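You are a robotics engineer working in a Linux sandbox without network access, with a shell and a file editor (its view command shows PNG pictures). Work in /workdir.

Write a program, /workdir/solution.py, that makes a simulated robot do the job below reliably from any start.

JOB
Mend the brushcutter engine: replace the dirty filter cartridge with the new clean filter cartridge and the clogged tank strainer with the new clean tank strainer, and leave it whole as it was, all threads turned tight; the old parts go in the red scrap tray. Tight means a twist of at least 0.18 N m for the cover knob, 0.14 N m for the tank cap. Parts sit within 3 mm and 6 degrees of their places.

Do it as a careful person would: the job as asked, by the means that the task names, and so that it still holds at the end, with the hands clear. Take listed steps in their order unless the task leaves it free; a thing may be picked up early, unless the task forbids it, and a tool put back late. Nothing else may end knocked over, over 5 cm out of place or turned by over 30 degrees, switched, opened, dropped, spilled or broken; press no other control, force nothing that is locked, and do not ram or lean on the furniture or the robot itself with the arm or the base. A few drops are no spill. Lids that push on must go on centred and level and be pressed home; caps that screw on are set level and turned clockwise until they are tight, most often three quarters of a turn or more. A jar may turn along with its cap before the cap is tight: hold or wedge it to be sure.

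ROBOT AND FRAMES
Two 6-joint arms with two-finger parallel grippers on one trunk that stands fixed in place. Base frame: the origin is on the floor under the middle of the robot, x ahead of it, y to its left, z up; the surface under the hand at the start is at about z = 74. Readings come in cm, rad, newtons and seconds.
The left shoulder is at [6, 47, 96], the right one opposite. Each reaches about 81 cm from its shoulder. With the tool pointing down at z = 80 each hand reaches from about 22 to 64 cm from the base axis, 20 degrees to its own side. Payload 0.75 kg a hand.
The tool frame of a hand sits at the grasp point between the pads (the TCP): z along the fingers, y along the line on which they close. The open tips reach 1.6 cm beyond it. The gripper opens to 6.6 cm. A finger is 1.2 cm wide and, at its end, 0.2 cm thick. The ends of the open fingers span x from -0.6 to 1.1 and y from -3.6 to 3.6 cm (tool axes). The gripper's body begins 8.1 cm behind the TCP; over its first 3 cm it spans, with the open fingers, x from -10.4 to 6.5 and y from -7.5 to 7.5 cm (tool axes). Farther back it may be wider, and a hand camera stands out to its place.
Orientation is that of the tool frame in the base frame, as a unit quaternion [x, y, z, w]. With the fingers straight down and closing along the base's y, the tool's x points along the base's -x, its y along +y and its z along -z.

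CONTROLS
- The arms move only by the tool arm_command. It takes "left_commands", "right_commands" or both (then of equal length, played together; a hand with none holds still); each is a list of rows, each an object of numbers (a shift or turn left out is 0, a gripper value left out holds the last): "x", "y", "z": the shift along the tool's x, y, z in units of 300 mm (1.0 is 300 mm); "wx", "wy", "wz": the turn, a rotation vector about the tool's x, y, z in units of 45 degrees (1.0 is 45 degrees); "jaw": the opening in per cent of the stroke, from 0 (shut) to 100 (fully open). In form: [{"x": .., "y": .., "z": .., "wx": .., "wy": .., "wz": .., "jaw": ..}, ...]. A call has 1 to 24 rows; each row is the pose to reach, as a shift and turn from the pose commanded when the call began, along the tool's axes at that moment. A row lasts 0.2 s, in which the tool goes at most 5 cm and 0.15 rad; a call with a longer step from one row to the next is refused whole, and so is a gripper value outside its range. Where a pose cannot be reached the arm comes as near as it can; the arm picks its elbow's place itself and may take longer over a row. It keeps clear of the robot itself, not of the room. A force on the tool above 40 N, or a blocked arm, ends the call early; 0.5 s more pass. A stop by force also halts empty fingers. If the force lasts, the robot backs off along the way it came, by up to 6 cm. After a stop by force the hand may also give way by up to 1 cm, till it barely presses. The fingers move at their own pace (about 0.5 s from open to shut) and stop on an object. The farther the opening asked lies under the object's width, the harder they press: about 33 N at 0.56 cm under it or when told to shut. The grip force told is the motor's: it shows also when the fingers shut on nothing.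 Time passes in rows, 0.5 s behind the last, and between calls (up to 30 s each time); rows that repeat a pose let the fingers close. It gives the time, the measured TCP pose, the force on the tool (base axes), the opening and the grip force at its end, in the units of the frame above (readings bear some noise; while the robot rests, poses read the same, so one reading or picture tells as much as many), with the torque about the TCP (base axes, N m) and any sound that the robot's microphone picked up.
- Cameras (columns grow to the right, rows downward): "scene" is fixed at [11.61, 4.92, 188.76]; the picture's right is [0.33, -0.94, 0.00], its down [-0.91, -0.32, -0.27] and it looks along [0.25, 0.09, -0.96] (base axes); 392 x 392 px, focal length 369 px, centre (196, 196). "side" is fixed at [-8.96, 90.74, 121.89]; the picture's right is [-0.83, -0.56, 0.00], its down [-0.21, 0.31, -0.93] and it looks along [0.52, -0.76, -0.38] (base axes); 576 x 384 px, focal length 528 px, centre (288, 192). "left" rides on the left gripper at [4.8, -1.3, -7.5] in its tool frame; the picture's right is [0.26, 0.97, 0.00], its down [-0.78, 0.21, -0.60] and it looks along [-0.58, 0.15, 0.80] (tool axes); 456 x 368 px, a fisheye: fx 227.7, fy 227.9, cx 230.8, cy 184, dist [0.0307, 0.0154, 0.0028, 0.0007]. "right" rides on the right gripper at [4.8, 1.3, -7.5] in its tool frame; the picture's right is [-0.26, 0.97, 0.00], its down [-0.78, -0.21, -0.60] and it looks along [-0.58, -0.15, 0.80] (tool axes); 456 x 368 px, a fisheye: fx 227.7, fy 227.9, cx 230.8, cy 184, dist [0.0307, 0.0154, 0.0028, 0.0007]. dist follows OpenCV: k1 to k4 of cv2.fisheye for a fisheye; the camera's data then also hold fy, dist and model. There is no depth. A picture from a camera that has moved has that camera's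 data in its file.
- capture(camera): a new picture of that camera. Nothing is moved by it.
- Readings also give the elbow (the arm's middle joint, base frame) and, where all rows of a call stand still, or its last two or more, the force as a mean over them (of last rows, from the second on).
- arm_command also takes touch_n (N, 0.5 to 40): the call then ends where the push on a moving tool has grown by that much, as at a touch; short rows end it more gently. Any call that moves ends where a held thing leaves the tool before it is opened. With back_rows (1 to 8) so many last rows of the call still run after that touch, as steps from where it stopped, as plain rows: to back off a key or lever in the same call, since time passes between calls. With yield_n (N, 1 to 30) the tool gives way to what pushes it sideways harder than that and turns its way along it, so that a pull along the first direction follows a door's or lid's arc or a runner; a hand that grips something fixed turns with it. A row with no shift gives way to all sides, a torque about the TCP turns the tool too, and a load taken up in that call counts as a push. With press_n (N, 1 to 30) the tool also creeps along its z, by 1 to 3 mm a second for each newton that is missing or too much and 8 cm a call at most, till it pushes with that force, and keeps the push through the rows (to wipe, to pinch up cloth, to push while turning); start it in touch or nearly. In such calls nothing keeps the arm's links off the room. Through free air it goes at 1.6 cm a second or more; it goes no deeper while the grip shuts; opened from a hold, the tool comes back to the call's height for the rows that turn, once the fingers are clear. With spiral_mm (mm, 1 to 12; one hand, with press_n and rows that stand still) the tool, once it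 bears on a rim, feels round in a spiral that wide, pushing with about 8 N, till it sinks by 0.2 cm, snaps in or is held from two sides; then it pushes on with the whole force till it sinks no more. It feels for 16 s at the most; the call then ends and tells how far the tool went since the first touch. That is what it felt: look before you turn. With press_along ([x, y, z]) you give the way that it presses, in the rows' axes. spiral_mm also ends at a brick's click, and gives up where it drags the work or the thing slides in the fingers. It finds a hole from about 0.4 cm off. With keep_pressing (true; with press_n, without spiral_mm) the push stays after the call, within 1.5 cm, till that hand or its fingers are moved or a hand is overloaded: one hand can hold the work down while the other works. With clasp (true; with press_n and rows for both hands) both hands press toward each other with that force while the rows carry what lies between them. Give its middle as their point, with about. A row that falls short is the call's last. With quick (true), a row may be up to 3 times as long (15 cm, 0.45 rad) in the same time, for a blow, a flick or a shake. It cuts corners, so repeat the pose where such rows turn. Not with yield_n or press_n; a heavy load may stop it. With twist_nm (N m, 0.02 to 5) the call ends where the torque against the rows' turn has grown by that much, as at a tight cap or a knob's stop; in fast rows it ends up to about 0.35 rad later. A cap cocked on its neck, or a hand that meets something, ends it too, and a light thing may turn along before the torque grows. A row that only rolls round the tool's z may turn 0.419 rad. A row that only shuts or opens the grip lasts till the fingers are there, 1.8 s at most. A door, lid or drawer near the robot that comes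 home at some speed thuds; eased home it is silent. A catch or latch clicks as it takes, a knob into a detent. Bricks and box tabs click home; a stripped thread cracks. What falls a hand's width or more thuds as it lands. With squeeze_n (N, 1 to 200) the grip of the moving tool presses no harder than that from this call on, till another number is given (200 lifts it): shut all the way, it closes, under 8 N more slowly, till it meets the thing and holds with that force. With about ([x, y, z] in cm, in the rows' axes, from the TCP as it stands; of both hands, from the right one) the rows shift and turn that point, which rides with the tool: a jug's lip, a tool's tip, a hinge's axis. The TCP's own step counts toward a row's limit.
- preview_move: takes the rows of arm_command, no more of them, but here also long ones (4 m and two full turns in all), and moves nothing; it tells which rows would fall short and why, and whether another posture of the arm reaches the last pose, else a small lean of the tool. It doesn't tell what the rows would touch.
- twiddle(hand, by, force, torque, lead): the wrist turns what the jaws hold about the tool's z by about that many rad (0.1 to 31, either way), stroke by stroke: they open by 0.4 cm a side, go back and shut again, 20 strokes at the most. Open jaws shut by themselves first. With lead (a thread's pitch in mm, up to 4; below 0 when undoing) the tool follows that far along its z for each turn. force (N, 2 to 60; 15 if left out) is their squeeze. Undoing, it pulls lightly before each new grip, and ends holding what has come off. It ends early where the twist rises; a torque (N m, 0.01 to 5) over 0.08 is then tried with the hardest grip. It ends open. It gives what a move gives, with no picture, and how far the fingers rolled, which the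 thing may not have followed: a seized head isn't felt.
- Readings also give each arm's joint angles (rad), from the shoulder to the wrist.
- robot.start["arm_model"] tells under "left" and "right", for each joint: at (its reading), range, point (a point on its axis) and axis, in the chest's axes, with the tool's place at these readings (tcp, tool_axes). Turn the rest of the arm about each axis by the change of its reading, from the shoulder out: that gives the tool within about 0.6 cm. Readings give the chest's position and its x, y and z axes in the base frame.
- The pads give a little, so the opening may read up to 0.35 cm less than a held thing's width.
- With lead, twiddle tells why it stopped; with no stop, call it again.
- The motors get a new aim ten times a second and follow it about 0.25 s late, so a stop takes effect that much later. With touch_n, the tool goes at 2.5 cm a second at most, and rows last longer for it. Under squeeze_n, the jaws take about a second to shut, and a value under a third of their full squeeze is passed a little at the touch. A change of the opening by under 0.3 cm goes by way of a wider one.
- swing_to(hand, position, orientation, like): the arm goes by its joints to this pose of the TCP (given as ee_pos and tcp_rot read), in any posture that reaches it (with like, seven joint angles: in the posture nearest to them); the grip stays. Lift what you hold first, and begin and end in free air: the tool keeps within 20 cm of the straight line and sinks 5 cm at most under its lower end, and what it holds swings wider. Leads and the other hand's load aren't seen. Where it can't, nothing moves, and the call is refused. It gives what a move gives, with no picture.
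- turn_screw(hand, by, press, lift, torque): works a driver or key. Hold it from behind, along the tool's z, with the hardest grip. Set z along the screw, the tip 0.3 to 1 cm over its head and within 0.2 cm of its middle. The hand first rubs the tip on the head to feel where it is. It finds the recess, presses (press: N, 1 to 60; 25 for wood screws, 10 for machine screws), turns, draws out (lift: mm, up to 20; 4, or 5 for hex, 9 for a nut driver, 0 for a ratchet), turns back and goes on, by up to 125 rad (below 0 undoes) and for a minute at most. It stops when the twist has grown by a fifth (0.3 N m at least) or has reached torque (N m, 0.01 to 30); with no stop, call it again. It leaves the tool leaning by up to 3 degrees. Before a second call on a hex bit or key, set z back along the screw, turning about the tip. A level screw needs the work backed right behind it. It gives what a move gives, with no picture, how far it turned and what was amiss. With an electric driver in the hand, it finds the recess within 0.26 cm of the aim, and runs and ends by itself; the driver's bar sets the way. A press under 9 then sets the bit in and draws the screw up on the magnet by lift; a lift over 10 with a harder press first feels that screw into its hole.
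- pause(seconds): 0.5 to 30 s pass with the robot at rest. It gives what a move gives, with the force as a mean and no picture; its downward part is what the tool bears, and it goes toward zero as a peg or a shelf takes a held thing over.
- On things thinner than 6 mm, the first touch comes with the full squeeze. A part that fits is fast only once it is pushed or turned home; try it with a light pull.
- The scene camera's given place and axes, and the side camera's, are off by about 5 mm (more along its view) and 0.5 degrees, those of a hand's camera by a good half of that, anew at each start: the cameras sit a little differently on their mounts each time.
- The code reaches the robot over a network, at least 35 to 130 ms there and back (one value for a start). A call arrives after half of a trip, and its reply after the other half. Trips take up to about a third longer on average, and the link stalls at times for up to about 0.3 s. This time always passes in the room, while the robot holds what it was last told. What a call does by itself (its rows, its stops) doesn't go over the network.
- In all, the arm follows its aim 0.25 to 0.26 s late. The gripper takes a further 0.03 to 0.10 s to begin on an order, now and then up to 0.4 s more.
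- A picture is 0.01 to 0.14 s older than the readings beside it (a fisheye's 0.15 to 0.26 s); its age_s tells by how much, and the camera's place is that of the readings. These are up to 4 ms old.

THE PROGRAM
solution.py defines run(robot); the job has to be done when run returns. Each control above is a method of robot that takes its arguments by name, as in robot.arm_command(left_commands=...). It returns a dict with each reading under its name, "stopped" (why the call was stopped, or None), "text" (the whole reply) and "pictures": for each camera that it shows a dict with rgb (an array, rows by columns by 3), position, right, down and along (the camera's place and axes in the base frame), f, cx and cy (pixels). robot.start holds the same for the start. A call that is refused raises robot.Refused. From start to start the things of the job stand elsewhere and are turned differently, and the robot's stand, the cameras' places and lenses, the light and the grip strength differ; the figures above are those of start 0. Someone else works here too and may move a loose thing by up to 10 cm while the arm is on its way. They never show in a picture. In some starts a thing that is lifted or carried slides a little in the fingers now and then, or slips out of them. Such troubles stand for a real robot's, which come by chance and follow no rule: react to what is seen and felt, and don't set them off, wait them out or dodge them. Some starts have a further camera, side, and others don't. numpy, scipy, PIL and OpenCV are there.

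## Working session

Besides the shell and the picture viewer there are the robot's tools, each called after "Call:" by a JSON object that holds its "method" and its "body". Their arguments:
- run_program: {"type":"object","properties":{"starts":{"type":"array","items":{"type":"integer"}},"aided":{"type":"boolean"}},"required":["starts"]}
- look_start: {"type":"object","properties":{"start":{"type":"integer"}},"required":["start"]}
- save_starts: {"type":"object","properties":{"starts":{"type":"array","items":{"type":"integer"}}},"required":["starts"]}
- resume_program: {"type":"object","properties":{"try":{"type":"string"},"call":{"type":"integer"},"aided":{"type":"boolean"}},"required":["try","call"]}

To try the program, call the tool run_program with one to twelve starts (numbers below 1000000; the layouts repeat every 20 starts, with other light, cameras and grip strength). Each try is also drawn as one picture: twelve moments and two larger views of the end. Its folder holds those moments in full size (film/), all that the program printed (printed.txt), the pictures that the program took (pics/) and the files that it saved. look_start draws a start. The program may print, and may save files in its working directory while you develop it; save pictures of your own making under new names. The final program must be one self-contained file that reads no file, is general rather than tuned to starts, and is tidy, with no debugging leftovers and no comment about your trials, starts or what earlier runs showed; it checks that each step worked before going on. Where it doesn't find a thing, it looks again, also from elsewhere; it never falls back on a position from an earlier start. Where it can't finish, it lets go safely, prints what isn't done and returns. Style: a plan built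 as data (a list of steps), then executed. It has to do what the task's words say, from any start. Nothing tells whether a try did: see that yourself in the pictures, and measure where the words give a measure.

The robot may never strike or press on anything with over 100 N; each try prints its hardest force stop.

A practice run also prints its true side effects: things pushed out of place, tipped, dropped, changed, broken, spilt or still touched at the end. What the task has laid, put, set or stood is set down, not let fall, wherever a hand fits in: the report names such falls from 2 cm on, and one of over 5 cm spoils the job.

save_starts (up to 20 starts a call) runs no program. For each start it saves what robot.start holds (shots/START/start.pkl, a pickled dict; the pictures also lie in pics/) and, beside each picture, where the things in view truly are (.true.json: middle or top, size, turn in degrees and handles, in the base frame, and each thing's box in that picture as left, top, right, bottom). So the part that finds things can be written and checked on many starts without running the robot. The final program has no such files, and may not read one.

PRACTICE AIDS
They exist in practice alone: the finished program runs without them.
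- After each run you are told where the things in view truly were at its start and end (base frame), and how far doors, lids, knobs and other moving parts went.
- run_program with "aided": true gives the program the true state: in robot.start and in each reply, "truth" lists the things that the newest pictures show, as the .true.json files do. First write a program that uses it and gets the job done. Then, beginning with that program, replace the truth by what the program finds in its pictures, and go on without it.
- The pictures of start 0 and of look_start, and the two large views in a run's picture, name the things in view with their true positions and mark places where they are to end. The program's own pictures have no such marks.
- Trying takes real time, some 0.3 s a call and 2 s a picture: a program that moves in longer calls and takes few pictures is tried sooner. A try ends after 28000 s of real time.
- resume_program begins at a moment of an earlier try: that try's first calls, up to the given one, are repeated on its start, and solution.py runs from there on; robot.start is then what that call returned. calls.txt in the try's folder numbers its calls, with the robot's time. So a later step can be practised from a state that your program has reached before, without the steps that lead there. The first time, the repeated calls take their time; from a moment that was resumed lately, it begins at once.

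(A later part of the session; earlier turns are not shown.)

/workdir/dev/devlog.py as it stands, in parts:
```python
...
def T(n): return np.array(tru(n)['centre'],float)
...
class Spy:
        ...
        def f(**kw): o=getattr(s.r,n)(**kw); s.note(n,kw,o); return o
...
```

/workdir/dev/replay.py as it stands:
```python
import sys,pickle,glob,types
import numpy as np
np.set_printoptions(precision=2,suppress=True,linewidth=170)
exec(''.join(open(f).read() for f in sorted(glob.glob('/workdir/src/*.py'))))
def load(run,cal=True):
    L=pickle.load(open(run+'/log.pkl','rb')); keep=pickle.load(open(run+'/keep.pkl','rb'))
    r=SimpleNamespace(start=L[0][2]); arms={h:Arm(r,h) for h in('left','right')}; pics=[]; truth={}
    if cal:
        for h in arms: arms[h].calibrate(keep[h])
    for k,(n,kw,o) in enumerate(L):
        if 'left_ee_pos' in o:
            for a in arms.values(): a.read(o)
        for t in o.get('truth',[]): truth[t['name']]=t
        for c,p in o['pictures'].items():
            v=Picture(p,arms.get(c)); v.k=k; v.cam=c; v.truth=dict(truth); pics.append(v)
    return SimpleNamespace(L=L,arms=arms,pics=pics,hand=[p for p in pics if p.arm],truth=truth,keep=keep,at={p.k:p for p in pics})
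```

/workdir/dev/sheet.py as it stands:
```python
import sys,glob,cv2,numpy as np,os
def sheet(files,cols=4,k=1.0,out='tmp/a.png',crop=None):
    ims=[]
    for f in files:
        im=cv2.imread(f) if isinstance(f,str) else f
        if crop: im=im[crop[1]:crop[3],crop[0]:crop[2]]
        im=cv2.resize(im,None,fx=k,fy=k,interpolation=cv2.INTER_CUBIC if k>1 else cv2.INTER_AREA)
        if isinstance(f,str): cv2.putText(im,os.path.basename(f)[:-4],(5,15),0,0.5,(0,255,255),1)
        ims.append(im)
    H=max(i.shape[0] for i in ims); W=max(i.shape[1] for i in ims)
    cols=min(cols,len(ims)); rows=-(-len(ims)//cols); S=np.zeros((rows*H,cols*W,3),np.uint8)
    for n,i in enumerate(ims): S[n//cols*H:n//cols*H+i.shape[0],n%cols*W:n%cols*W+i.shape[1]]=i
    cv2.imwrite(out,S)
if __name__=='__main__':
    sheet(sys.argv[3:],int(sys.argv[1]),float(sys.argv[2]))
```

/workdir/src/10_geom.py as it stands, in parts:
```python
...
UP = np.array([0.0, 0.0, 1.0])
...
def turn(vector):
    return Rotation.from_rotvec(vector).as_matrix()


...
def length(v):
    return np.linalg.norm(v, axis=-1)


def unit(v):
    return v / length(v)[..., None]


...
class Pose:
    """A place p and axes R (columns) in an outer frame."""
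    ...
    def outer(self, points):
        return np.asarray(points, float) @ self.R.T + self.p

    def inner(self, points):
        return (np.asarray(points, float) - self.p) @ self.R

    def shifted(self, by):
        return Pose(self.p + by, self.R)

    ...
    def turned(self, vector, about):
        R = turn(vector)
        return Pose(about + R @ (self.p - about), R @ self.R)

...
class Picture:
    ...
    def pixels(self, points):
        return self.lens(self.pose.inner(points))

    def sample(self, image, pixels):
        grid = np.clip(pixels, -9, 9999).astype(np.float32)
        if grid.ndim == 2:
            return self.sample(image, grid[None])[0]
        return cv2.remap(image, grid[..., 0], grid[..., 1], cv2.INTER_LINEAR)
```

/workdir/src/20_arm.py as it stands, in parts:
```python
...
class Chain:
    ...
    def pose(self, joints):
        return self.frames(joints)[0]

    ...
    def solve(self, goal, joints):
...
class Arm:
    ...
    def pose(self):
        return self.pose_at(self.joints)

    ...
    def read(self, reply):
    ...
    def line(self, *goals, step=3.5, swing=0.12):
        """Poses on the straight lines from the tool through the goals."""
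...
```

View /workdir/tmp/a.png

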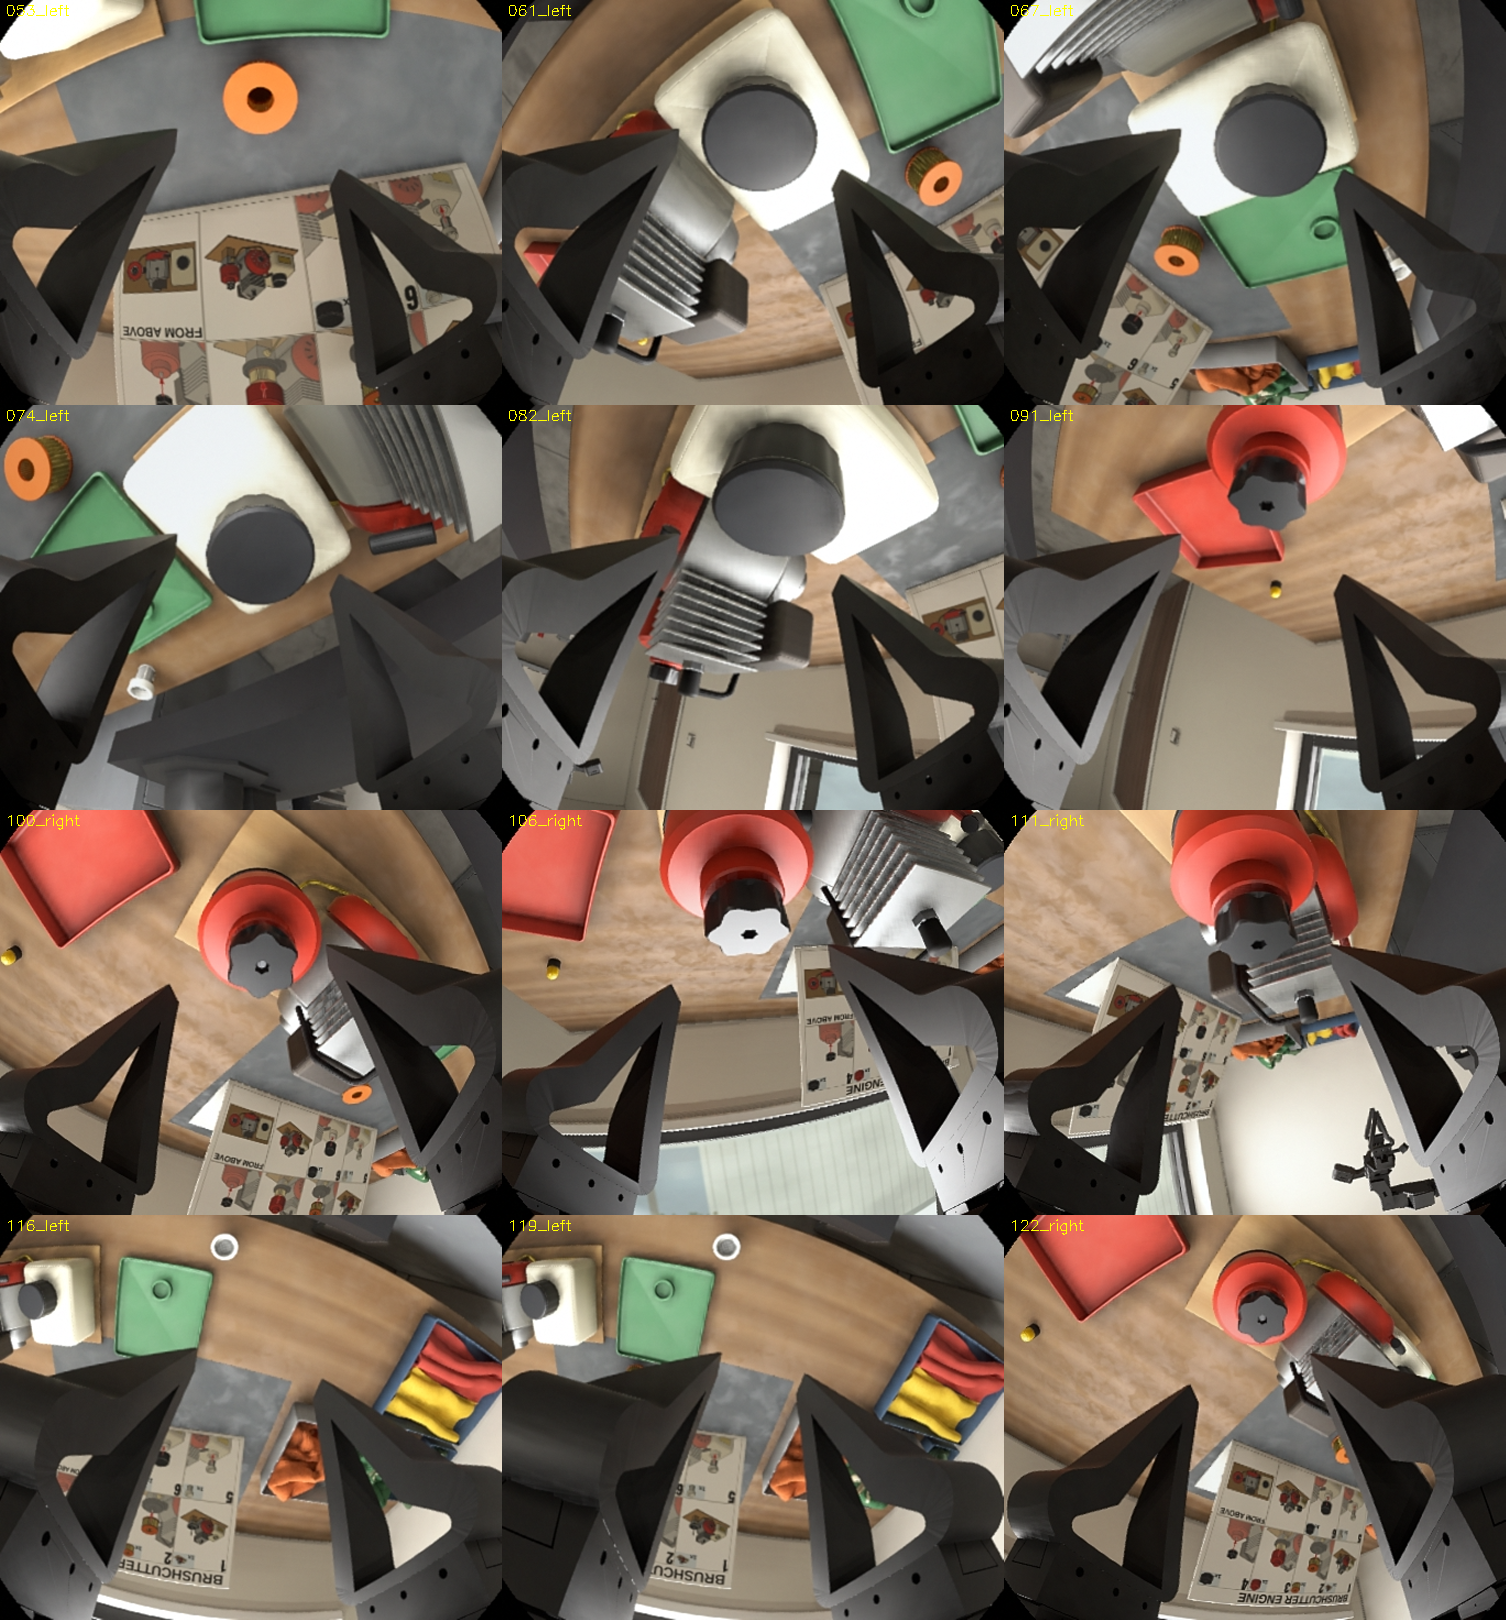

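```bash
cd /workdir && cat > tmp/t.py <<'E'
import sys; sys.path.insert(0,'dev')
from replay import *
from sheet import sheet
ims=[]
for s in (0,3,9,4,8,12):
    r=load(f'runs/006_start{s}')
    c=np.array(r.truth['cover knob']['centre'],float); c[2]=91.4
    ps=[p for p in r.hand if p.k>r.keep['nsurvey'] and length(p.pose.p-c)<16]
    p=min(ps,key=lambda p:length((p.pose.p-c)[:2]))
    a=np.arange(-4,4,0.02); X,Y=np.meshgrid(c[0]+a,c[1]+a,indexing='ij')
    im=cv2.remap(p.rgb,*p.pixels(np.dstack([X,Y,X*0+c[2]])).astype(np.float32).transpose(2,0,1),cv2.INTER_CUBIC)
    ims.append(np.ascontiguousarray((255*(im[...,::-1]/255)**0.7).astype(np.uint8))); print(s,p.k,p.cam,p.pose.p-c)
sheet(ims,3,1.2)
E
python tmp/t.py
```

```text
0 83 right [-4.09 -3.05  9.99]
3 83 right [-4.16 -3.13  9.57]
9 83 right [-5.44 -3.81  8.33]
4 83 right [-5.77 -4.99  8.95]
8 75 left [-6.17  4.84  7.55]
12 92 right [-5.45 -4.77  8.39]
```

View /workdir/tmp/a.png

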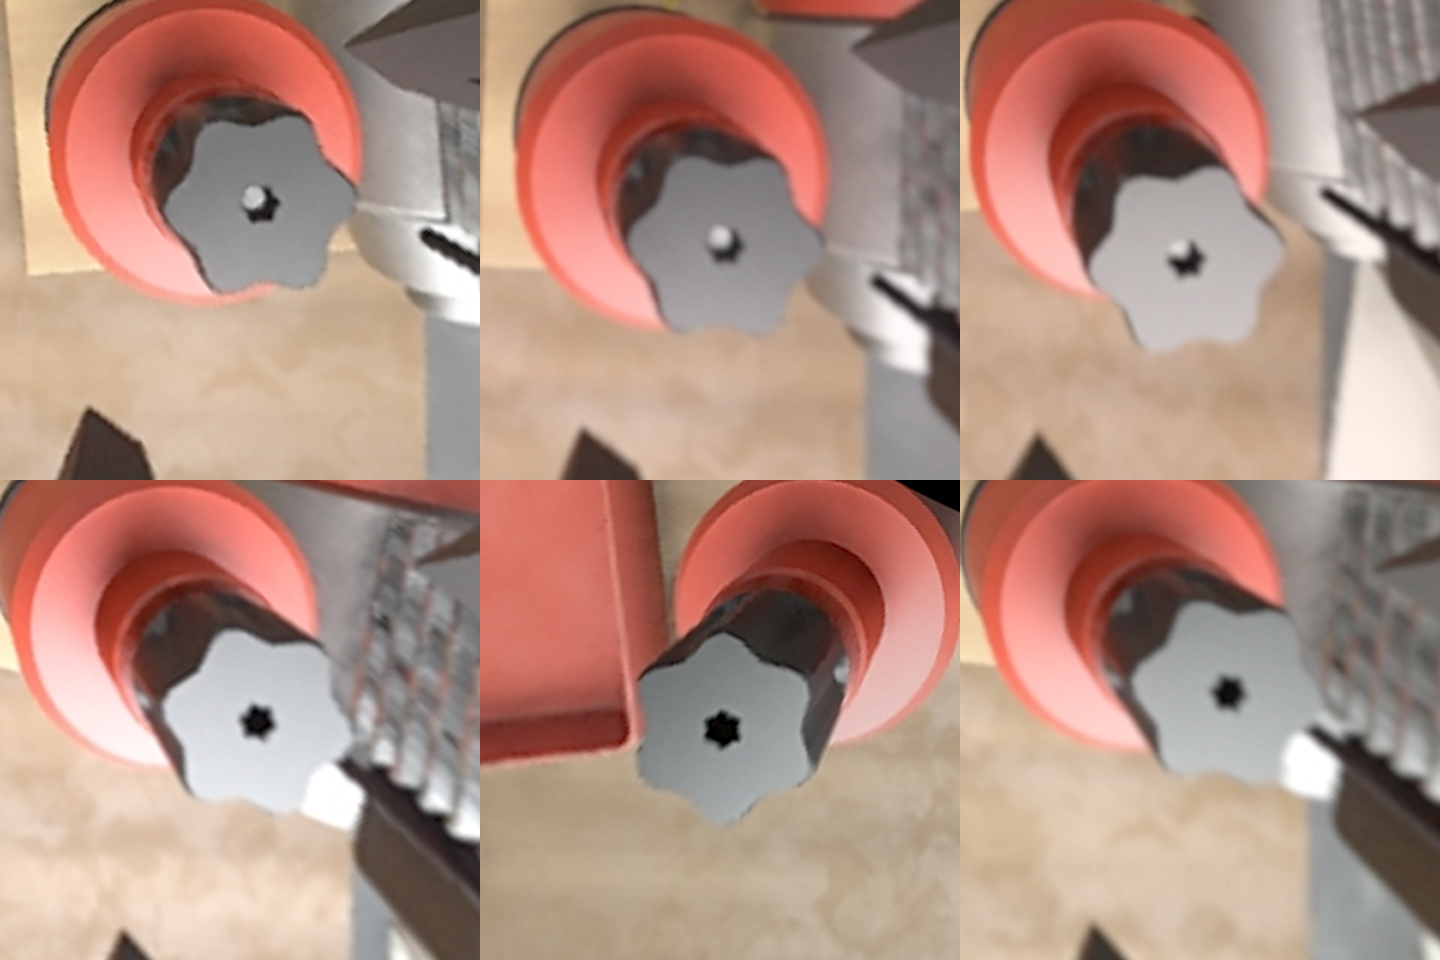

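```bash
cd /workdir && cat > src/40_vision.py <<'E'
# ---------------------------------------------------------------- finding round parts

class Shape:
    """A round part, with its origin in the middle of its top.

    rings: (radius, level) of the edges that show; lobes: the depth of a star's six lobes.
    """

    def __init__(self, rings, lobes=0.0):
        self.rings, self.lobes = np.array(rings, float), lobes
        self.radius = self.rings[:, 0].max()
        ring, angle = np.array([(k, a) for k, (radius, _) in enumerate(rings)
                                for a in np.linspace(0, 2 * np.pi, int(12 + 24 * radius), endpoint=False)]).T
        self.ring = ring.astype(int)
        self.points, self.next_points = self.outline(angle), self.outline(angle + 0.01)

    def outline(self, angle):
        radius, level = self.rings[self.ring].T
        radius = radius * (1 + self.lobes * np.cos(6 * angle))
        return np.c_[radius * np.cos(angle), radius * np.sin(angle), level]

    def visible(self, eye):
        """Which edge points the part itself doesn't hide from an eye in its own frame."""
        seen = np.ones(len(self.points), bool)
        for radius, level in self.rings:
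            share = (level - self.points[:, 2]) / (eye[2] - self.points[:, 2])
            for part in (0.25, 0.5, 0.75, 1.0):
                passing = self.points + (part * share)[:, None] * (eye - self.points)
                seen &= (share <= 0) | (length(passing[:, :2]) > radius + 0.05 * (part == 1))
        return seen


def edge_points(picture, shape, pose, reach):
    """The strongest edges within reach (pixels) of the shape's own: their numbers, pixels and normals."""
    pixels = picture.pixels(pose.outer(shape.points))
    along = unit(picture.pixels(pose.outer(shape.next_points)) - pixels)
    seen = np.flatnonzero(shape.visible(pose.inner(picture.pose.p)) & (picture.sample(picture.clear, pixels) > 0.99))
    across, steps = along[:, ::-1] * (1, -1), np.arange(-reach, reach + 0.01, 0.25)
    lines = pixels[:, None] + steps[:, None] * across[:, None]
    contrast = length(sum(side * picture.sample(picture.colour, lines + (0.7 * side * across + k * along)[:, None])
                          for side in (-1, 1) for k in (-1, 0, 1))) / 3
    best, peak = contrast.argmax(1), contrast.max(1)
    weight = np.maximum(contrast - 0.7 * peak[:, None], 0) * (abs(steps - steps[best][:, None]) < 1.3) + 1e-9
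    pixels = pixels + across * (weight @ steps / weight.sum(1))[:, None]
    found = seen[((best > 0) & (best < len(steps) - 1) & (peak > 6))[seen]]
    return SimpleNamespace(picture=picture, numbers=found, pixels=pixels[found], across=across[found], seen=len(seen))


def fit(pictures, shape, guess, spread, reaches=(4, 3, 2, 2)):
    """Fit the shape's edges to the pictures; spread: the doubt about the guess in x, y, z and about x, y, z.

    The pose comes with a score, the share of the edges in view that are there.
    """
    def moved(change):
        return guess.turned(change[3:], guess.p).shifted(change[:3])

    def misses(change):
        points = moved(change).outer(shape.points)
        return np.concatenate([((e.picture.pixels(points[e.numbers]) - e.pixels) * e.across).sum(1) for e in edges])

    change, prior = np.zeros(6), np.array(spread, float) ** -2
    for reach in reaches:
        edges = [edge_points(picture, shape, moved(change), reach) for picture in pictures]
        miss = misses(change)
        slopes = np.array([misses(change + step) - miss for step in 1e-4 * np.eye(6)]).T / 1e-4
        for noise in np.geomspace(reach / 2, 0.3, 5):
            weighted = slopes.T / (1 + (miss / noise) ** 2)
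            step = -np.linalg.solve(weighted @ slopes + np.diag(prior), weighted @ miss + prior * change)
            change, miss = change + step, miss + slopes @ step
    pose = moved(change)
    pose.score = (abs(misses(change)) < 0.6).sum() / max(sum(e.seen for e in edges), 0.35 * len(shape.points))
    return pose


def top_view(picture, centre, span, cell):
    """A level grid round the centre: its points, their colours, and which of them are in view."""
    steps = np.arange(-span, span + cell / 2, cell)
    grid = centre + np.stack(np.meshgrid(steps, steps, [0], indexing="ij"), -1)[:, :, 0]
    pixels = picture.pixels(grid)
    return grid, picture.sample(picture.colour, pixels), picture.sample(picture.clear, pixels) > 0.99


def circles(picture, centre, span, radius, count=4):
    """The likeliest middles of level circles near the centre."""
    cells = 12
    grid, colour, clear = top_view(picture, centre, span + 1.3 * radius, radius / cells)
    down, right = np.gradient(cv2.GaussianBlur(colour, (0, 0), 0.8), axis=(0, 1))
    edges = ((down + 1j * right) ** 2).sum(2)
    edges *= clear / (abs(edges) + 30)
    offsets = np.dot(np.indices((2 * cells + 7,) * 2).transpose(1, 2, 0) - cells - 3, (1, 1j))
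    template = np.exp(-(abs(offsets) - cells) ** 2 + 2j * np.angle(offsets))
    score = sum(cv2.filter2D(part(edges), -1, part(template), borderType=cv2.BORDER_CONSTANT) for part in (np.real, np.imag))
    score *= (length(grid - centre) <= span) / abs(template).sum()
    peaks = (score == cv2.dilate(score, np.ones((5, 5)))) & (score > 0.15)
    return grid[peaks][np.argsort(-score[peaks])[:count]]


def find(picture, shape, centre, span, spread=(1, 1, 0.3, 0.01, 0.01, 1)):
    """Poses at which the picture shows the upright shape within span of the centre, best first."""
    radius, level = shape.rings[0]
    yaws = np.radians([0, 20, 40] if shape.lobes else [0])
    poses = [fit([picture], shape, Pose(middle - level * UP, turn(yaw * UP)), spread)
             for middle in circles(picture, centre + level * UP, span, radius) for yaw in yaws]
    return sorted(poses, key=lambda pose: -pose.score)


E
cat > dev/draw.py <<'E'
import cv2,numpy as np
def overlay(p,items,half=None,size=400,c=None):
    """items: (shape,pose,colour)"""
    px=np.vstack([p.pixels(po.outer(s.points)) for s,po,_ in items]); 
    if c is None: c=(px.max(0)+px.min(0))/2
    half=half or max(20,np.ptp(px,axis=0).max()*0.7); k=size/2/half
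    M=np.array([[k,0,size/2-k*c[0]],[0,k,size/2-k*c[1]]])
    im=cv2.warpAffine(p.rgb[...,::-1].copy(),M,(size,size),flags=cv2.INTER_CUBIC); im=(255*(im/255)**0.75).astype(np.uint8)
    for s,po,col in items:
        for u in p.pixels(po.outer(s.points[s.visible(po.inner(p.pose.p))])):
            cv2.circle(im,tuple(np.round((M@np.r_[u,1])*16).astype(int).tolist()),16,col,-1,cv2.LINE_AA,4)
    cv2.putText(im,'%s %s %.2f'%(getattr(p,'k',''),getattr(p,'cam',''),getattr(items[0][1],'score',0)),(4,14),0,0.5,(0,255,255),1)
    return im
E
cat > tmp/t.py <<'E'
import sys,time; sys.path.insert(0,'dev')
from replay import *
from sheet import sheet
from draw import overlay
S={'cover knob':Shape([(1.49,0),(0.28,0)],0.09),'tank cap':Shape([(2.5,0)]),'clean filter cartridge':Shape([(2.7,0),(0.97,0)]),'clean tank strainer':Shape([(1.75,0),(1.32,0)]),'filter cover':Shape([(3.65,-2.0),(3.2,-1.4)])}
ims=[]
for s in (0,7):
  r=load(f'runs/006_start{s}')
  for n,sh in S.items():
    c=np.array(r.truth[n]['centre'],float); c[2]=r.truth[n]['foot_top_z'][1]; print(s,n)
    for p in r.hand:
        if p.sample(p.clear,p.pixels(c[None]))[0]<1 or length(p.pose.p-c)>45: continue
        t=time.time(); f=find(p,sh,c,12)
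        if f: print('  ',p.k,p.cam,'d %.0f'%length(p.pose.p-c),f[0].p-c,'%.2f'%f[0].score,[round(q.score,2) for q in f if length(q.p-f[0].p)>0.5][:1],'%.2fs'%(time.time()-t))
        if f and length(p.pose.p-c)<20 and s==0 and len(ims)<30: ims.append(overlay(p,[(sh,f[0],(0,255,0))],size=300))
sheet(ims,5,1)
E
python tmp/t.py | sed 's/np.float64//'
```

```text
0 cover knob
   0 left d 40 [-0.52  0.47 -0.07] 0.63 [(0.48)] 0.06s
   7 left d 41 [ 0.92 10.85  0.01] 0.45 [(0.42)] 0.06s
   11 left d 35 [-0.53  0.38 -0.08] 0.66 [(0.48)] 0.06s
   21 right d 17 [-0.52  0.48 -0.09] 0.75 [(0.28)] 0.06s
   23 right d 20 [-3.04  9.57  0.02] 0.45 [(0.4)] 0.09s
   25 right d 12 [ 0.41 10.34  0.02] 0.45 [(0.4)] 0.09s
   29 right d 22 [-0.24 -1.05  0.04] 0.35 [(0.34)] 0.09s
   68 left d 28 [ 2.22 -8.2  -0.52] 0.68 [(0.66)] 0.09s
   75 left d 11 [-0.32  0.2  -0.17] 0.89 [(0.28)] 0.09s
   83 right d 11 [-2.59 -0.63 -0.11] 0.34 [(0.28)] 0.09s
   88 right d 10 [-0.39  0.4  -0.23] 0.98 [(0.31)] 0.09s
   93 right d 10 [ 0.78 11.28 -0.08] 0.43 [(0.32)] 0.09s
   103 right d 16 [-0.56  0.28  0.09] 0.43 [(0.32)] 0.09s
   106 right d 16 [-0.5  0.4 -0.1] 0.69 [(0.4)] 0.09s
0 tank cap
   0 right d 37 [-0.64  0.07  0.14] 0.74 [(0.48)] 0.03s
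   0 left d 37 [-0.47  0.32 -0.01] 0.57 [(0.34)] 0.03s
   3 left d 40 [-0.54  0.44 -0.01] 0.64 [(0.5)] 0.03s
   7 left d 29 [ 6.45 -7.54 -0.05] 0.43 [(0.42)] 0.03s
   11 left d 31 [-0.53  0.28  0.14] 0.58 [(0.38)] 0.03s
   15 left d 21 [-0.49  0.57  0.39] 0.96 [(0.21)] 0.03s
   17 left d 42 [-0.59  0.57 -0.01] 0.71 [(0.36)] 0.03s
   23 right d 40 [ 2.83 -2.93  0.12] 0.46 [(0.43)] 0.02s
   25 right d 32 [ 4.2  -0.83  0.2 ] 0.38 [(0.35)] 0.02s
   27 right d 38 [-0.57  0.26 -0.05] 0.64 [(0.43)] 0.02s
   52 left d 11 [-0.58  0.28  0.11] 0.88 [(0.21)] 0.02s
   57 left d 11 [-0.46  0.03  0.14] 0.90 [(0.28)] 0.02s
   62 left d 11 [-0.23  0.11  0.05] 0.81 [(0.35)] 0.02s
   68 left d 10 [-0.6   0.43 -0.1 ] 0.78 [(0.31)] 0.02s
   88 right d 26 [ 2.79 -0.4  -0.03] 0.32 [(0.32)] 0.02s
   93 right d 31 [ 6.23  4.45 -0.06] 0.61 [(0.44)] 0.02s
   97 left d 41 [-0.59  0.55 -0.03] 0.61 [(0.4)] 0.02s
   100 left d 41 [-0.58  0.57 -0.02] 0.65 [(0.44)] 0.02s
0 clean filter cartridge
   5 left d 31 [-0.42  0.4   0.02] 1.00 [(0.19)] 0.03s
   7 left d 31 [-0.44  0.38  0.02] 1.00 [(0.28)] 0.02s
   9 left d 31 [-0.43  0.4   0.03] 1.00 [(0.39)] 0.02s
   13 left d 37 [-0.48  0.36  0.03] 1.00 [(0.32)] 0.03s
   15 left d 32 [-0.49  0.4   0.04] 1.00 [(0.17)] 0.03s
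   38 left d 37 [-0.18  0.26 -0.01] 1.00 [(0.3)] 0.02s
   45 left d 19 [-0.38  0.4   0.12] 1.00 [(0.22)] 0.03s
   52 left d 29 [-0.4   0.32  0.03] 1.00 [(0.3)] 0.04s
   57 left d 30 [-0.42  0.42  0.06] 1.00 [(0.28)] 0.03s
   62 left d 26 [-0.42  0.23  0.05] 1.00 [(0.23)] 0.02s
0 clean tank strainer
   3 left d 39 [-0.55  0.32  0.03] 0.80 [(0.36)] 0.03s
   5 left d 36 [-0.54  0.32  0.04] 0.61 [(0.42)] 0.03s
   17 left d 35 [-0.55  0.33  0.01] 0.84 [(0.36)] 0.03s
   38 left d 17 [-0.45  0.29  0.04] 0.93 [(0.35)] 0.03s
   62 left d 35 [-0.43  0.18  0.02] 0.58 [(0.3)] 0.04s
   97 left d 36 [-0.57  0.34  0.08] 0.78 [(0.39)] 0.03s
   100 left d 36 [-0.56  0.34  0.06] 0.82 [(0.38)] 0.03s
0 filter cover
   0 right d 25 [-0.61  0.39 -0.19] 0.59 [(0.3)] 0.03s
   0 left d 41 [-0.52  0.44 -0.1 ] 0.67 [(0.34)] 0.03s
   7 left d 42 [-0.24  7.08 -0.02] 0.42 [(0.31)] 0.03s
   9 left d 26 [-0.02 -0.16 -0.1 ] 0.23 [(0.23)] 0.03s
   11 left d 36 [-0.54  0.35 -0.1 ] 0.70 [(0.31)] 0.03s
   21 right d 19 [-0.54  0.42 -0.19] 0.55 [(0.36)] 0.03s
   23 right d 21 [-0.52  0.36 -0.17] 0.54 [(0.25)] 0.03s
   27 right d 27 [-0.48  0.38 -0.36] 0.57 [(0.26)] 0.03s
   29 right d 23 [-0.56  0.46 -0.1 ] 0.49 [(0.24)] 0.03s
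   68 left d 28 [ 0.05 10.82  0.09] 0.36 [(0.32)] 0.03s
   75 left d 12 [ 0.13 -0.06 -0.47] 0.23 [(0.19)] 0.03s
   83 right d 13 [-0.58  0.33 -0.17] 0.57 [(0.34)] 0.03s
   88 right d 11 [-2.19 -9.07 -0.16] 0.27 [(0.21)] 0.03s
   93 right d 11 [-0.45  0.52 -0.  ] 0.48 [(0.29)] 0.03s
   103 right d 18 [-0.52  0.39 -0.17] 0.63 [(0.21)] 0.03s
   106 right d 18 [-0.52  0.38 -0.19] 0.65 [(0.23)] 0.03s
7 cover knob
   0 left d 34 [ 0.02  0.16 -0.13] 0.72 [(0.43)] 0.10s
   7 left d 38 [ 5.59  2.63 -0.01] 0.42 [(0.36)] 0.10s
   9 left d 21 [ 5.33 -2.57  0.09] 0.38 [(0.37)] 0.10s
   11 left d 30 [ 0.03  0.1  -0.12] 0.78 [(0.38)] 0.10s
   21 right d 18 [ 6.96  6.1  -0.01] 0.48 [(0.29)] 0.10s
   23 right d 24 [ 0.44 -1.94  0.04] 0.42 [(0.42)] 0.09s
   27 right d 24 [ 0.06  0.13 -0.12] 0.66 [(0.42)] 0.09s
   29 right d 27 [ 7.28 -8.88  0.09] 0.31 [(0.29)] 0.09s
   75 left d 11 [ 0.18 -0.01 -0.37] 0.78 [(0.42)] 0.09s
   83 right d 11 [ 0.01  0.03 -0.1 ] 0.72 [(0.43)] 0.09s
   88 right d 10 [ 0.05  0.05 -0.23] 0.97 [(0.49)] 0.09s
   93 right d 10 [ 2.76 10.03 -0.01] 0.45 [(0.38)] 0.09s
   103 right d 16 [ 0.11  0.1  -0.09] 0.75 [(0.38)] 0.09s
   106 right d 16 [ 0.09  0.11 -0.07] 0.71 [(0.35)] 0.09s
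7 tank cap
   0 right d 39 [-0.05  0.    0.05] 0.65 [(0.35)] 0.03s
   0 left d 33 [-0.06  0.08  0.35] 0.97 [(0.29)] 0.03s
   3 left d 37 [ 0.12  0.09 -0.13] 0.60 [(0.44)] 0.03s
   11 left d 30 [-0.02  0.01  0.26] 0.68 [(0.36)] 0.03s
   15 left d 20 [0.13 0.19 0.36] 0.96 [(0.22)] 0.03s
   17 left d 38 [ 0.02  0.25 -0.06] 0.64 [(0.44)] 0.03s
   23 right d 44 [ 0.7  -1.93 -0.05] 0.62 [(0.49)] 0.03s
   25 right d 37 [ 1.98 -4.78  0.02] 0.49 [(0.47)] 0.03s
   27 right d 40 [-0.02 -0.08  0.09] 0.56 [(0.49)] 0.03s
   52 left d 11 [-0.1   0.14  0.17] 0.93 [(0.26)] 0.03s
   57 left d 11 [-0.   -0.1   0.11] 0.78 [(0.22)] 0.03s
   62 left d 11 [ 0.24 -0.01  0.11] 0.83 [(0.39)] 0.03s
   68 left d 10 [-0.08  0.39 -0.05] 0.75 [(0.32)] 0.03s
   88 right d 27 [-3.14 -4.18 -0.02] 0.39 [(0.35)] 0.03s
   93 right d 31 [6.02 2.84 0.07] 0.64 [(0.47)] 0.03s
   97 left d 38 [ 0.01  0.32 -0.02] 0.64 [(0.44)] 0.03s
   100 left d 38 [ 0.02  0.3  -0.03] 0.67 [(0.43)] 0.03s
7 clean filter cartridge
   5 left d 32 [0.16 0.14 0.01] 0.98 [(0.26)] 0.04s
   7 left d 33 [0.16 0.16 0.05] 0.97 [(0.23)] 0.04s
   9 left d 28 [0.11 0.1  0.12] 1.00 [(0.26)] 0.04s
   11 left d 43 [0.19 0.1  0.01] 1.00 [(0.32)] 0.04s
   13 left d 32 [0.14 0.07 0.1 ] 1.00 [(0.34)] 0.04s
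   15 left d 32 [0.17 0.12 0.01] 1.00 [(0.44)] 0.04s
   25 right d 42 [0.16 0.07 0.07] 1.00 [(0.26)] 0.04s
   38 left d 21 [0.14 0.12 0.01] 0.98 [(0.22)] 0.04s
   45 left d 19 [0.09 0.17 0.08] 1.00 [(0.23)] 0.04s
   52 left d 27 [0.12 0.12 0.1 ] 1.00 [(0.36)] 0.04s
   68 left d 26 [ 0.27  0.31 -0.03] 0.80 [(0.32)] 0.04s
   83 right d 39 [-4.32  6.67 -0.03] 0.32 [(0.23)] 0.04s
   88 right d 38 [-0.73 11.4  -0.03] 0.32 [(0.3)] 0.04s
   93 right d 38 [ 0.42 -0.08  0.08] 0.56 [(0.41)] 0.04s
   103 right d 42 [-5.36  2.79  0.06] 0.40 [(0.4)] 0.04s
   106 right d 42 [ 1.77 12.1   0.02] 0.45 [(0.42)] 0.04s
7 clean tank strainer
   5 left d 31 [0.14 0.08 0.12] 0.87 [(0.23)] 0.04s
   7 left d 30 [0.15 0.11 0.1 ] 0.87 [(0.23)] 0.04s
   13 left d 38 [0.17 0.14 0.09] 0.60 [(0.2)] 0.04s
   15 left d 32 [0.16 0.07 0.02] 0.87 [(0.22)] 0.04s
   38 left d 17 [0.1  0.09 0.16] 0.96 [(0.2)] 0.04s
   45 left d 21 [0.02 0.06 0.24] 0.70 [(0.16)] 0.04s
   57 left d 29 [0.23 0.22 0.07] 0.55 [(0.41)] 0.04s
   68 left d 26 [0.16 0.3  0.06] 0.89 [(0.3)] 0.04s
7 filter cover
   0 right d 25 [-0.03  0.1  -0.12] 0.64 [(0.32)] 0.04s
   0 left d 36 [ 0.1   0.03 -0.32] 0.60 [(0.26)] 0.04s
   7 left d 39 [ 0.06  0.36 -0.17] 0.49 [(0.38)] 0.04s
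   9 left d 22 [-1.91 -4.25 -0.04] 0.26 [(0.25)] 0.04s
   11 left d 32 [ 0.08  0.05 -0.15] 0.57 [(0.29)] 0.04s
   21 right d 20 [-0.03  0.2  -0.11] 0.52 [(0.21)] 0.03s
   23 right d 25 [ 0.01 -0.   -0.07] 0.61 [(0.27)] 0.03s
   27 right d 26 [ 0.74  0.52 -0.89] 0.32 [(0.3)] 0.03s
   29 right d 28 [-0.19  0.3  -0.44] 0.44 [(0.31)] 0.03s
   75 left d 12 [ 0.99 -6.16  0.22] 0.23 [(0.22)] 0.03s
   83 right d 13 [ 0.4   0.45 -0.65] 0.30 [(0.22)] 0.03s
   88 right d 11 [11.28  1.57 -0.48] 0.29 [(0.25)] 0.03s
   93 right d 11 [-0.65  3.58  0.51] 0.22 [(0.16)] 0.03s
   103 right d 18 [ 0.06  0.05 -0.08] 0.62 [(0.3)] 0.03s
   106 right d 18 [ 0.03  0.04 -0.03] 0.60 [(0.32)] 0.03s
```

View /workdir/tmp/a.png

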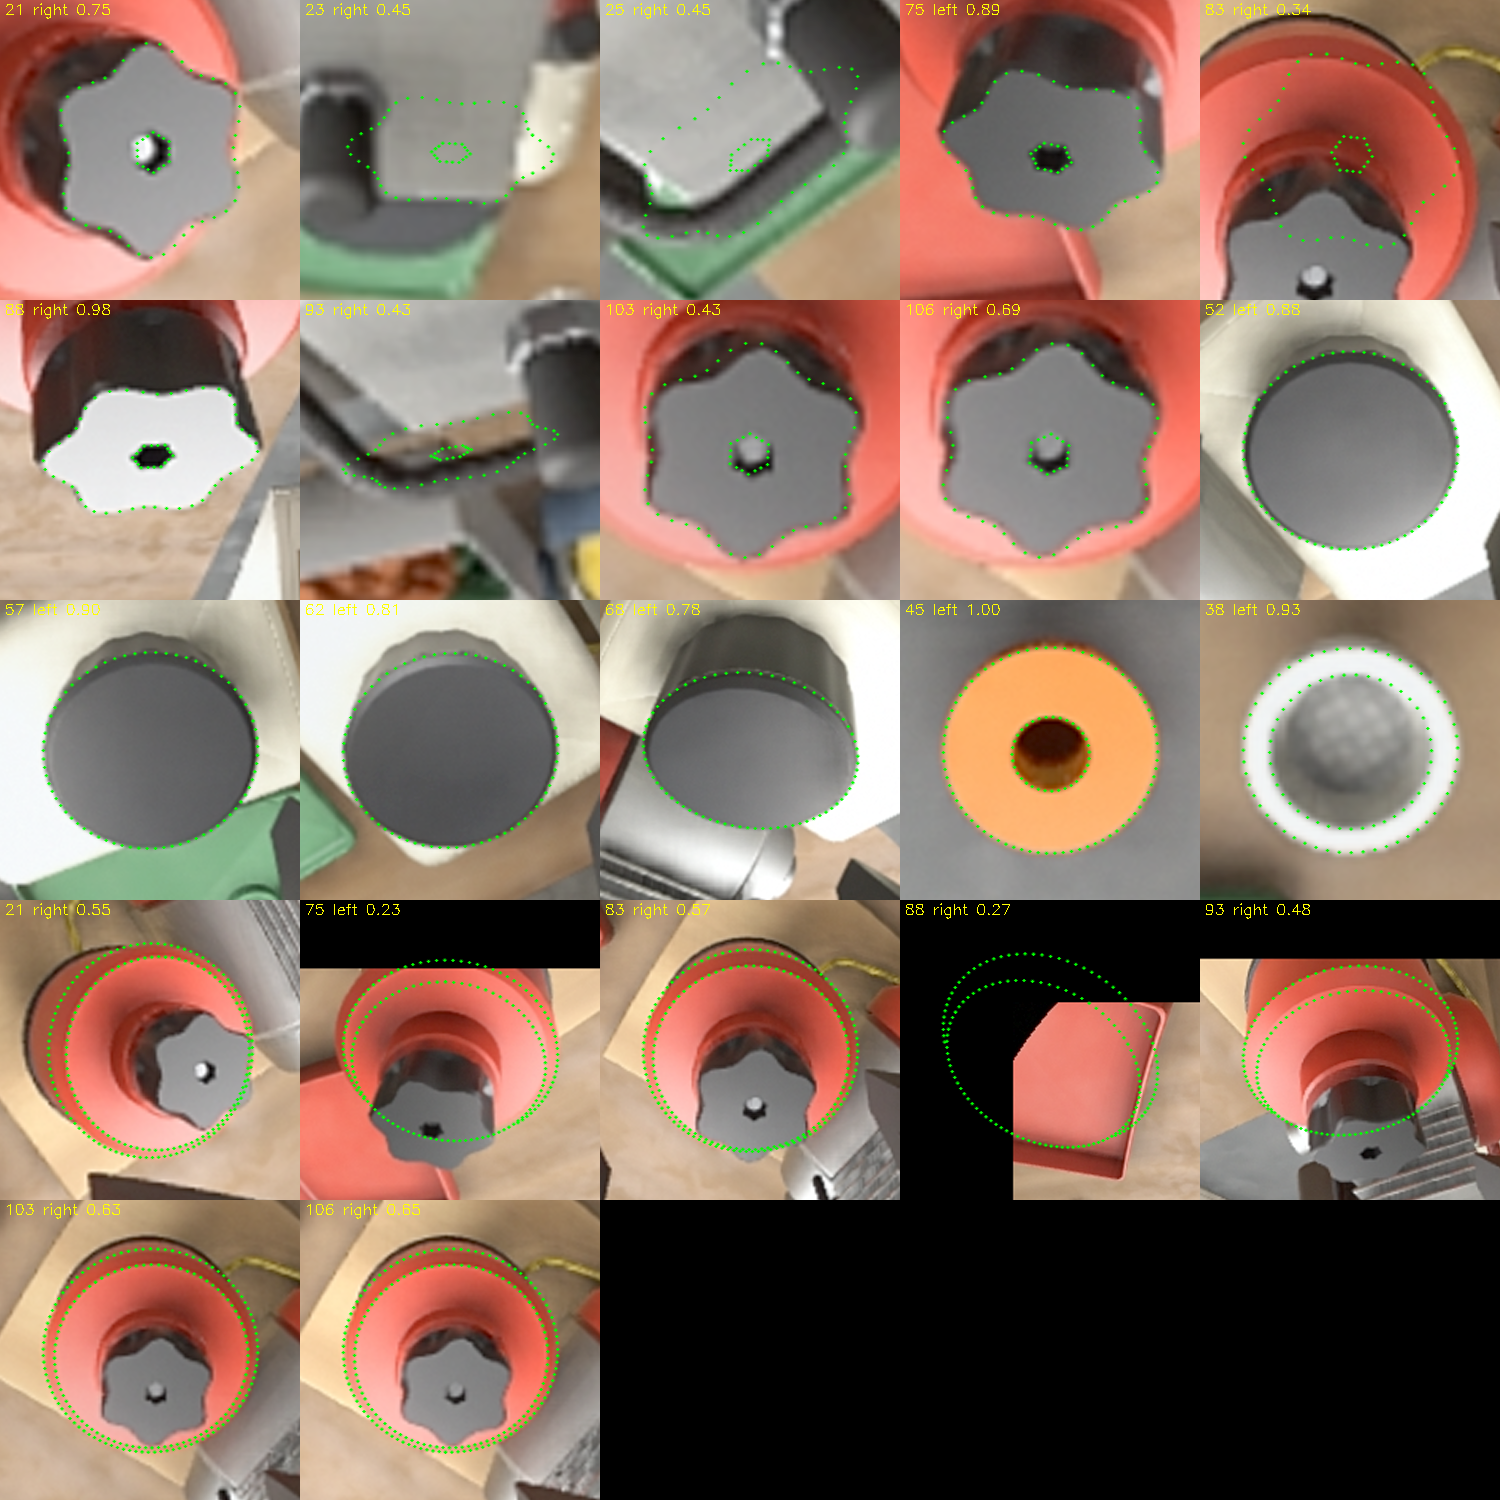

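```bash
cd /workdir && python - <<'E'
s=open('src/40_vision.py').read()
a=s.index('def circles(')
s=s[:a]+'''def likely_poses(picture, shape, centre, span, count):
    """Upright poses near the centre at which the top view's edges run like those of the shape's first ring."""
    (radius, level), cells = shape.rings[0], 12
    grid, colour, clear = top_view(picture, centre + level * UP, span + 1.3 * radius, radius / cells)
    down, right = np.gradient(cv2.GaussianBlur(colour, (0, 0), 0.8), axis=(0, 1))
    edges = ((down + 1j * right) ** 2).sum(2)
    edges *= clear / (abs(edges) + 30)
    offsets = np.dot(np.indices((2 * cells + 9,) * 2).transpose(1, 2, 0) - cells - 4, (1, 1j))
    yaws, scores = np.radians(np.arange(0, 60, 10) if shape.lobes else [0]), []
    for yaw in yaws:
        off_outline = abs(offsets) - cells * (1 + shape.lobes * np.cos(6 * (np.angle(offsets) - yaw)))
        template = np.exp(-off_outline ** 2 + 2j * np.arctan2(*np.gradient(off_outline)[::-1]))
        scores.append(sum(cv2.filter2D(part(edges), -1, part(template) / abs(template).sum(), borderType=cv2.BORDER_CONSTANT)
                          for part in (np.real, np.imag)))
    score, yaw = np.max(scores, 0) * (length((grid - centre)[..., :2]) <= span), yaws[np.argmax(scores, 0)]
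    peaks = np.argwhere((score == cv2.dilate(score, np.ones((5, 5)))) & (score > 0.15))
    peaks = sorted(map(tuple, peaks), key=lambda at: -score[at])[:count]
    return [Pose(grid[at] - level * UP, turn(yaw[at] * UP)) for at in peaks]


def find(picture, shape, centre, span, spread=(1, 1, 0.3, 0.01, 0.01, 1)):
    """Poses at which the picture shows the upright shape within span of the centre, best first."""
    poses = [fit([picture], shape, guess, spread) for guess in likely_poses(picture, shape, centre, span, 6)]
    return sorted(poses, key=lambda pose: -pose.score)


'''
open('src/40_vision.py','w').write(s)
E
cat > dev/profile.py <<'E'
from replay import *
def rzmap(pics,c,rs,zs,lobes=0,yaw=0):
    a=np.linspace(0,2*np.pi,72,endpoint=False); out=0;n=0
    Rr,Z,A=np.meshgrid(rs,zs,a,indexing='ij')
    def P(A): 
        r=Rr*(1+lobes*np.cos(6*(A-yaw))); return (c+np.stack([r*np.cos(A),r*np.sin(A),Z],-1)).reshape(len(rs),-1,3)
    for p in pics:
        u=p.pixels(P(A)); t=unit(p.pixels(P(A+0.01))-u); nn=t[...,::-1]*(1,-1)
        g=length(p.sample(p.colour,u+0.6*nn)-p.sample(p.colour,u-0.6*nn)); h=length(p.sample(p.colour,u+0.6*t)-p.sample(p.colour,u-0.6*t)); m=p.sample(p.clear,u)>0.99
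        e=np.maximum(g-2*h,0); out=out+(m*np.sqrt(e)).reshape(Rr.shape).sum(2); n=n+m.reshape(Rr.shape).sum(2)
    return out/(n+20)
def show(M,rs,zs,k=4):
    im=cv2.applyColorMap((255*M.T[::-1]/M.max()).astype(np.uint8),cv2.COLORMAP_INFERNO); im=cv2.resize(im,None,fx=k,fy=k,interpolation=0)
    pk=(M==cv2.dilate(M,np.ones((9,9))))&(M>0.45*M.max())
    print([(float(round(rs[i],2)),float(round(zs[j],2)),float(round(M[i,j],1))) for i,j in sorted(np.argwhere(pk).tolist(),key=lambda a:-M[tuple(a)])[:8]])
    for r in range(0,int(rs[-1])+1): cv2.line(im,(int((r-rs[0])/(rs[1]-rs[0])*k),0),(int((r-rs[0])/(rs[1]-rs[0])*k),9999),(90,90,90))
    for z in range(int(zs[0]),int(zs[-1])+1): y=int((zs[-1]-z)/(zs[1]-zs[0])*k); cv2.line(im,(0,y),(9999,y),(90,90,90)); cv2.putText(im,str(z),(0,y),0,0.4,(255,255,255))
    return im
E
mv dev/profile.py dev/prof.py
cat > tmp/t.py <<'E'
import sys,time; sys.path.insert(0,'dev')
from prof import *
from sheet import sheet
from draw import overlay
ims=[]
for s in (0,7,3):
  r=load(f'runs/006_start{s}')
  for n,sh in {'cover knob':Shape([(1.49,0)],0.09),'tank cap':Shape([(2.33,0),(2.58,-0.25)])}.items():
    c=np.array(r.truth[n]['centre'],float); c[2]=r.truth[n]['foot_top_z'][1]; F=[]
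    for p in r.hand:
        if p.sample(p.clear,p.pixels(c[None]))[0]<1 or length(p.pose.p-c)>26: continue
        f=find(p,sh,c,2)
        if f and f[0].score>0.5: F.append((p,f[0])); print('  ',n,p.k,p.cam,f[0].p-c,'%.2f'%f[0].score)
    P=[p for p,_ in F]; g=fit(P,sh,Pose(np.median([f.p for _,f in F],0),F[-1][1].R),(1,1,1,.001,.001,1)); print(g.p-c,g.score)
    rs=np.arange(0,4.5,0.04); zs=np.arange(-9 if sh.lobes else -4,0.6,0.04); ims.append(show(rzmap(P,g.p,rs,zs),rs,zs,2))
    if sh.lobes:
        rs=np.arange(1.3,1.7,0.01); zs=np.arange(-.3,.3,0.02)
        for lb in(0.07,0.08,0.09,0.1): show(rzmap(P,g.p,rs,zs,lb,g.yaw),rs,zs)
sheet(ims,6,1)
E
python tmp/t.py
```

```text
   cover knob 21 right [-0.52  0.47 -0.07] 0.77
   cover knob 23 right [-0.47  0.22  0.13] 0.60
   cover knob 25 right [-0.54  0.42 -0.14] 0.79
   cover knob 75 left [-0.32  0.2  -0.18] 0.83
   cover knob 83 right [-0.54  0.39 -0.13] 0.57
   cover knob 88 right [-0.39  0.4  -0.23] 1.00
   cover knob 93 right [-0.43  0.54  0.02] 0.66
   cover knob 103 right [-0.49  0.44 -0.14] 0.74
   cover knob 106 right [-0.48  0.44 -0.17] 0.74
[-0.53  0.39 -0.1 ] 0.4034653465346535
[(0.32, -0.0, 3.6), (3.24, -3.44, 3.4), (3.6, -3.72, 3.4), (0.2, -0.36, 2.9), (3.84, -7.64, 2.7), (3.84, -8.28, 2.7), (3.8, -8.64, 2.6), (1.68, -1.8, 2.3)]
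[(1.46, -0.02, 4.0)]
[(1.46, -0.02, 4.2)]
[(1.46, -0.02, 4.3)]
[(1.47, 0.0, 4.4)]
   tank cap 15 left [-0.5   0.37  0.13] 0.66
   tank cap 52 left [-0.5   0.24  0.1 ] 0.60
   tank cap 57 left [-0.44  0.14  0.11] 0.59
   tank cap 68 left [-0.52  0.29 -0.03] 0.69
[-0.47  0.23 -0.07] 0.0
[(2.6, -0.24, 5.7), (2.6, -3.0, 2.6)]
   cover knob 9 left [-0.04  0.16 -0.05] 0.72
   cover knob 21 right [-0.02  0.24 -0.13] 0.89
   cover knob 23 right [ 0.09 -0.17  0.12] 0.53
   cover knob 27 right [ 0.06  0.12 -0.13] 0.74
   cover knob 75 left [ 0.17  0.01 -0.35] 0.74
   cover knob 83 right [ 0.01  0.04 -0.11] 0.74
   cover knob 88 right [ 0.06  0.05 -0.24] 1.00
   cover knob 93 right [-0.02 -0.16  0.07] 0.64
   cover knob 103 right [ 0.1   0.1  -0.05] 0.68
   cover knob 106 right [ 0.09  0.11 -0.05] 0.77
[ 0.07  0.12 -0.16] 0.3953488372093023
[(0.28, -0.0, 3.3), (3.64, -3.76, 3.1), (3.24, -3.32, 3.1), (3.8, -8.56, 2.7), (0.16, -0.36, 2.6), (3.88, -7.36, 2.4), (1.84, -1.84, 2.3), (1.84, -3.24, 2.2)]
[(1.46, -0.06, 3.9)]
[(1.46, -0.06, 4.0)]
[(1.47, -0.06, 4.1)]
[(1.47, -0.06, 4.1)]
   tank cap 15 left [0.09 0.11 0.04] 0.51
   tank cap 52 left [-0.01  0.1   0.15] 0.63
   tank cap 62 left [0.14 0.02 0.1 ] 0.54
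   tank cap 68 left [0.02 0.24 0.01] 0.70
[ 0.06  0.08 -0.02] 0.0
[(2.6, -0.24, 6.9)]
   cover knob 9 left [ 0.04 -0.32 -0.14] 0.83
   cover knob 21 right [ 0.19  0.1  -0.18] 0.72
   cover knob 25 right [-0.07 -0.05  0.07] 0.58
   cover knob 27 right [ 0.04 -0.01 -0.05] 0.64
   cover knob 75 left [ 0.19 -0.12 -0.25] 0.89
   cover knob 83 right [0.09 0.05 0.06] 0.55
   cover knob 88 right [ 0.11  0.   -0.24] 1.00
   cover knob 93 right [0.05 0.04 0.14] 0.72
   cover knob 103 right [ 0.04  0.04 -0.1 ] 0.70
   cover knob 106 right [ 0.02  0.05 -0.11] 0.79
[0.03 0.03 0.03] 0.3646288209606987
[(3.2, -3.36, 3.3), (3.6, -3.8, 3.3), (0.28, 0.04, 3.1), (3.8, -8.32, 2.3), (1.68, -1.76, 2.2), (1.8, -3.24, 2.2), (1.64, -1.32, 2.1), (1.56, -0.04, 1.8)]
[(1.43, 0.0, 3.5)]
[(1.44, 0.0, 3.7)]
[(1.44, 0.0, 3.7)]
[(1.44, 0.0, 3.7)]
   tank cap 15 left [0.03 0.14 0.18] 0.64
   tank cap 45 left [-0.1   0.22  0.18] 0.65
   tank cap 52 left [-0.01  0.12  0.14] 0.64
   tank cap 57 left [0.02 0.01 0.09] 0.67
   tank cap 62 left [0.13 0.04 0.1 ] 0.58
   tank cap 68 left [0.07 0.25 0.11] 0.75
[0.05 0.08 0.02] 0.0
[(2.6, -0.24, 6.2), (2.6, -3.0, 2.9)]<string>:53: RuntimeWarning: invalid value encountered in divide
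```

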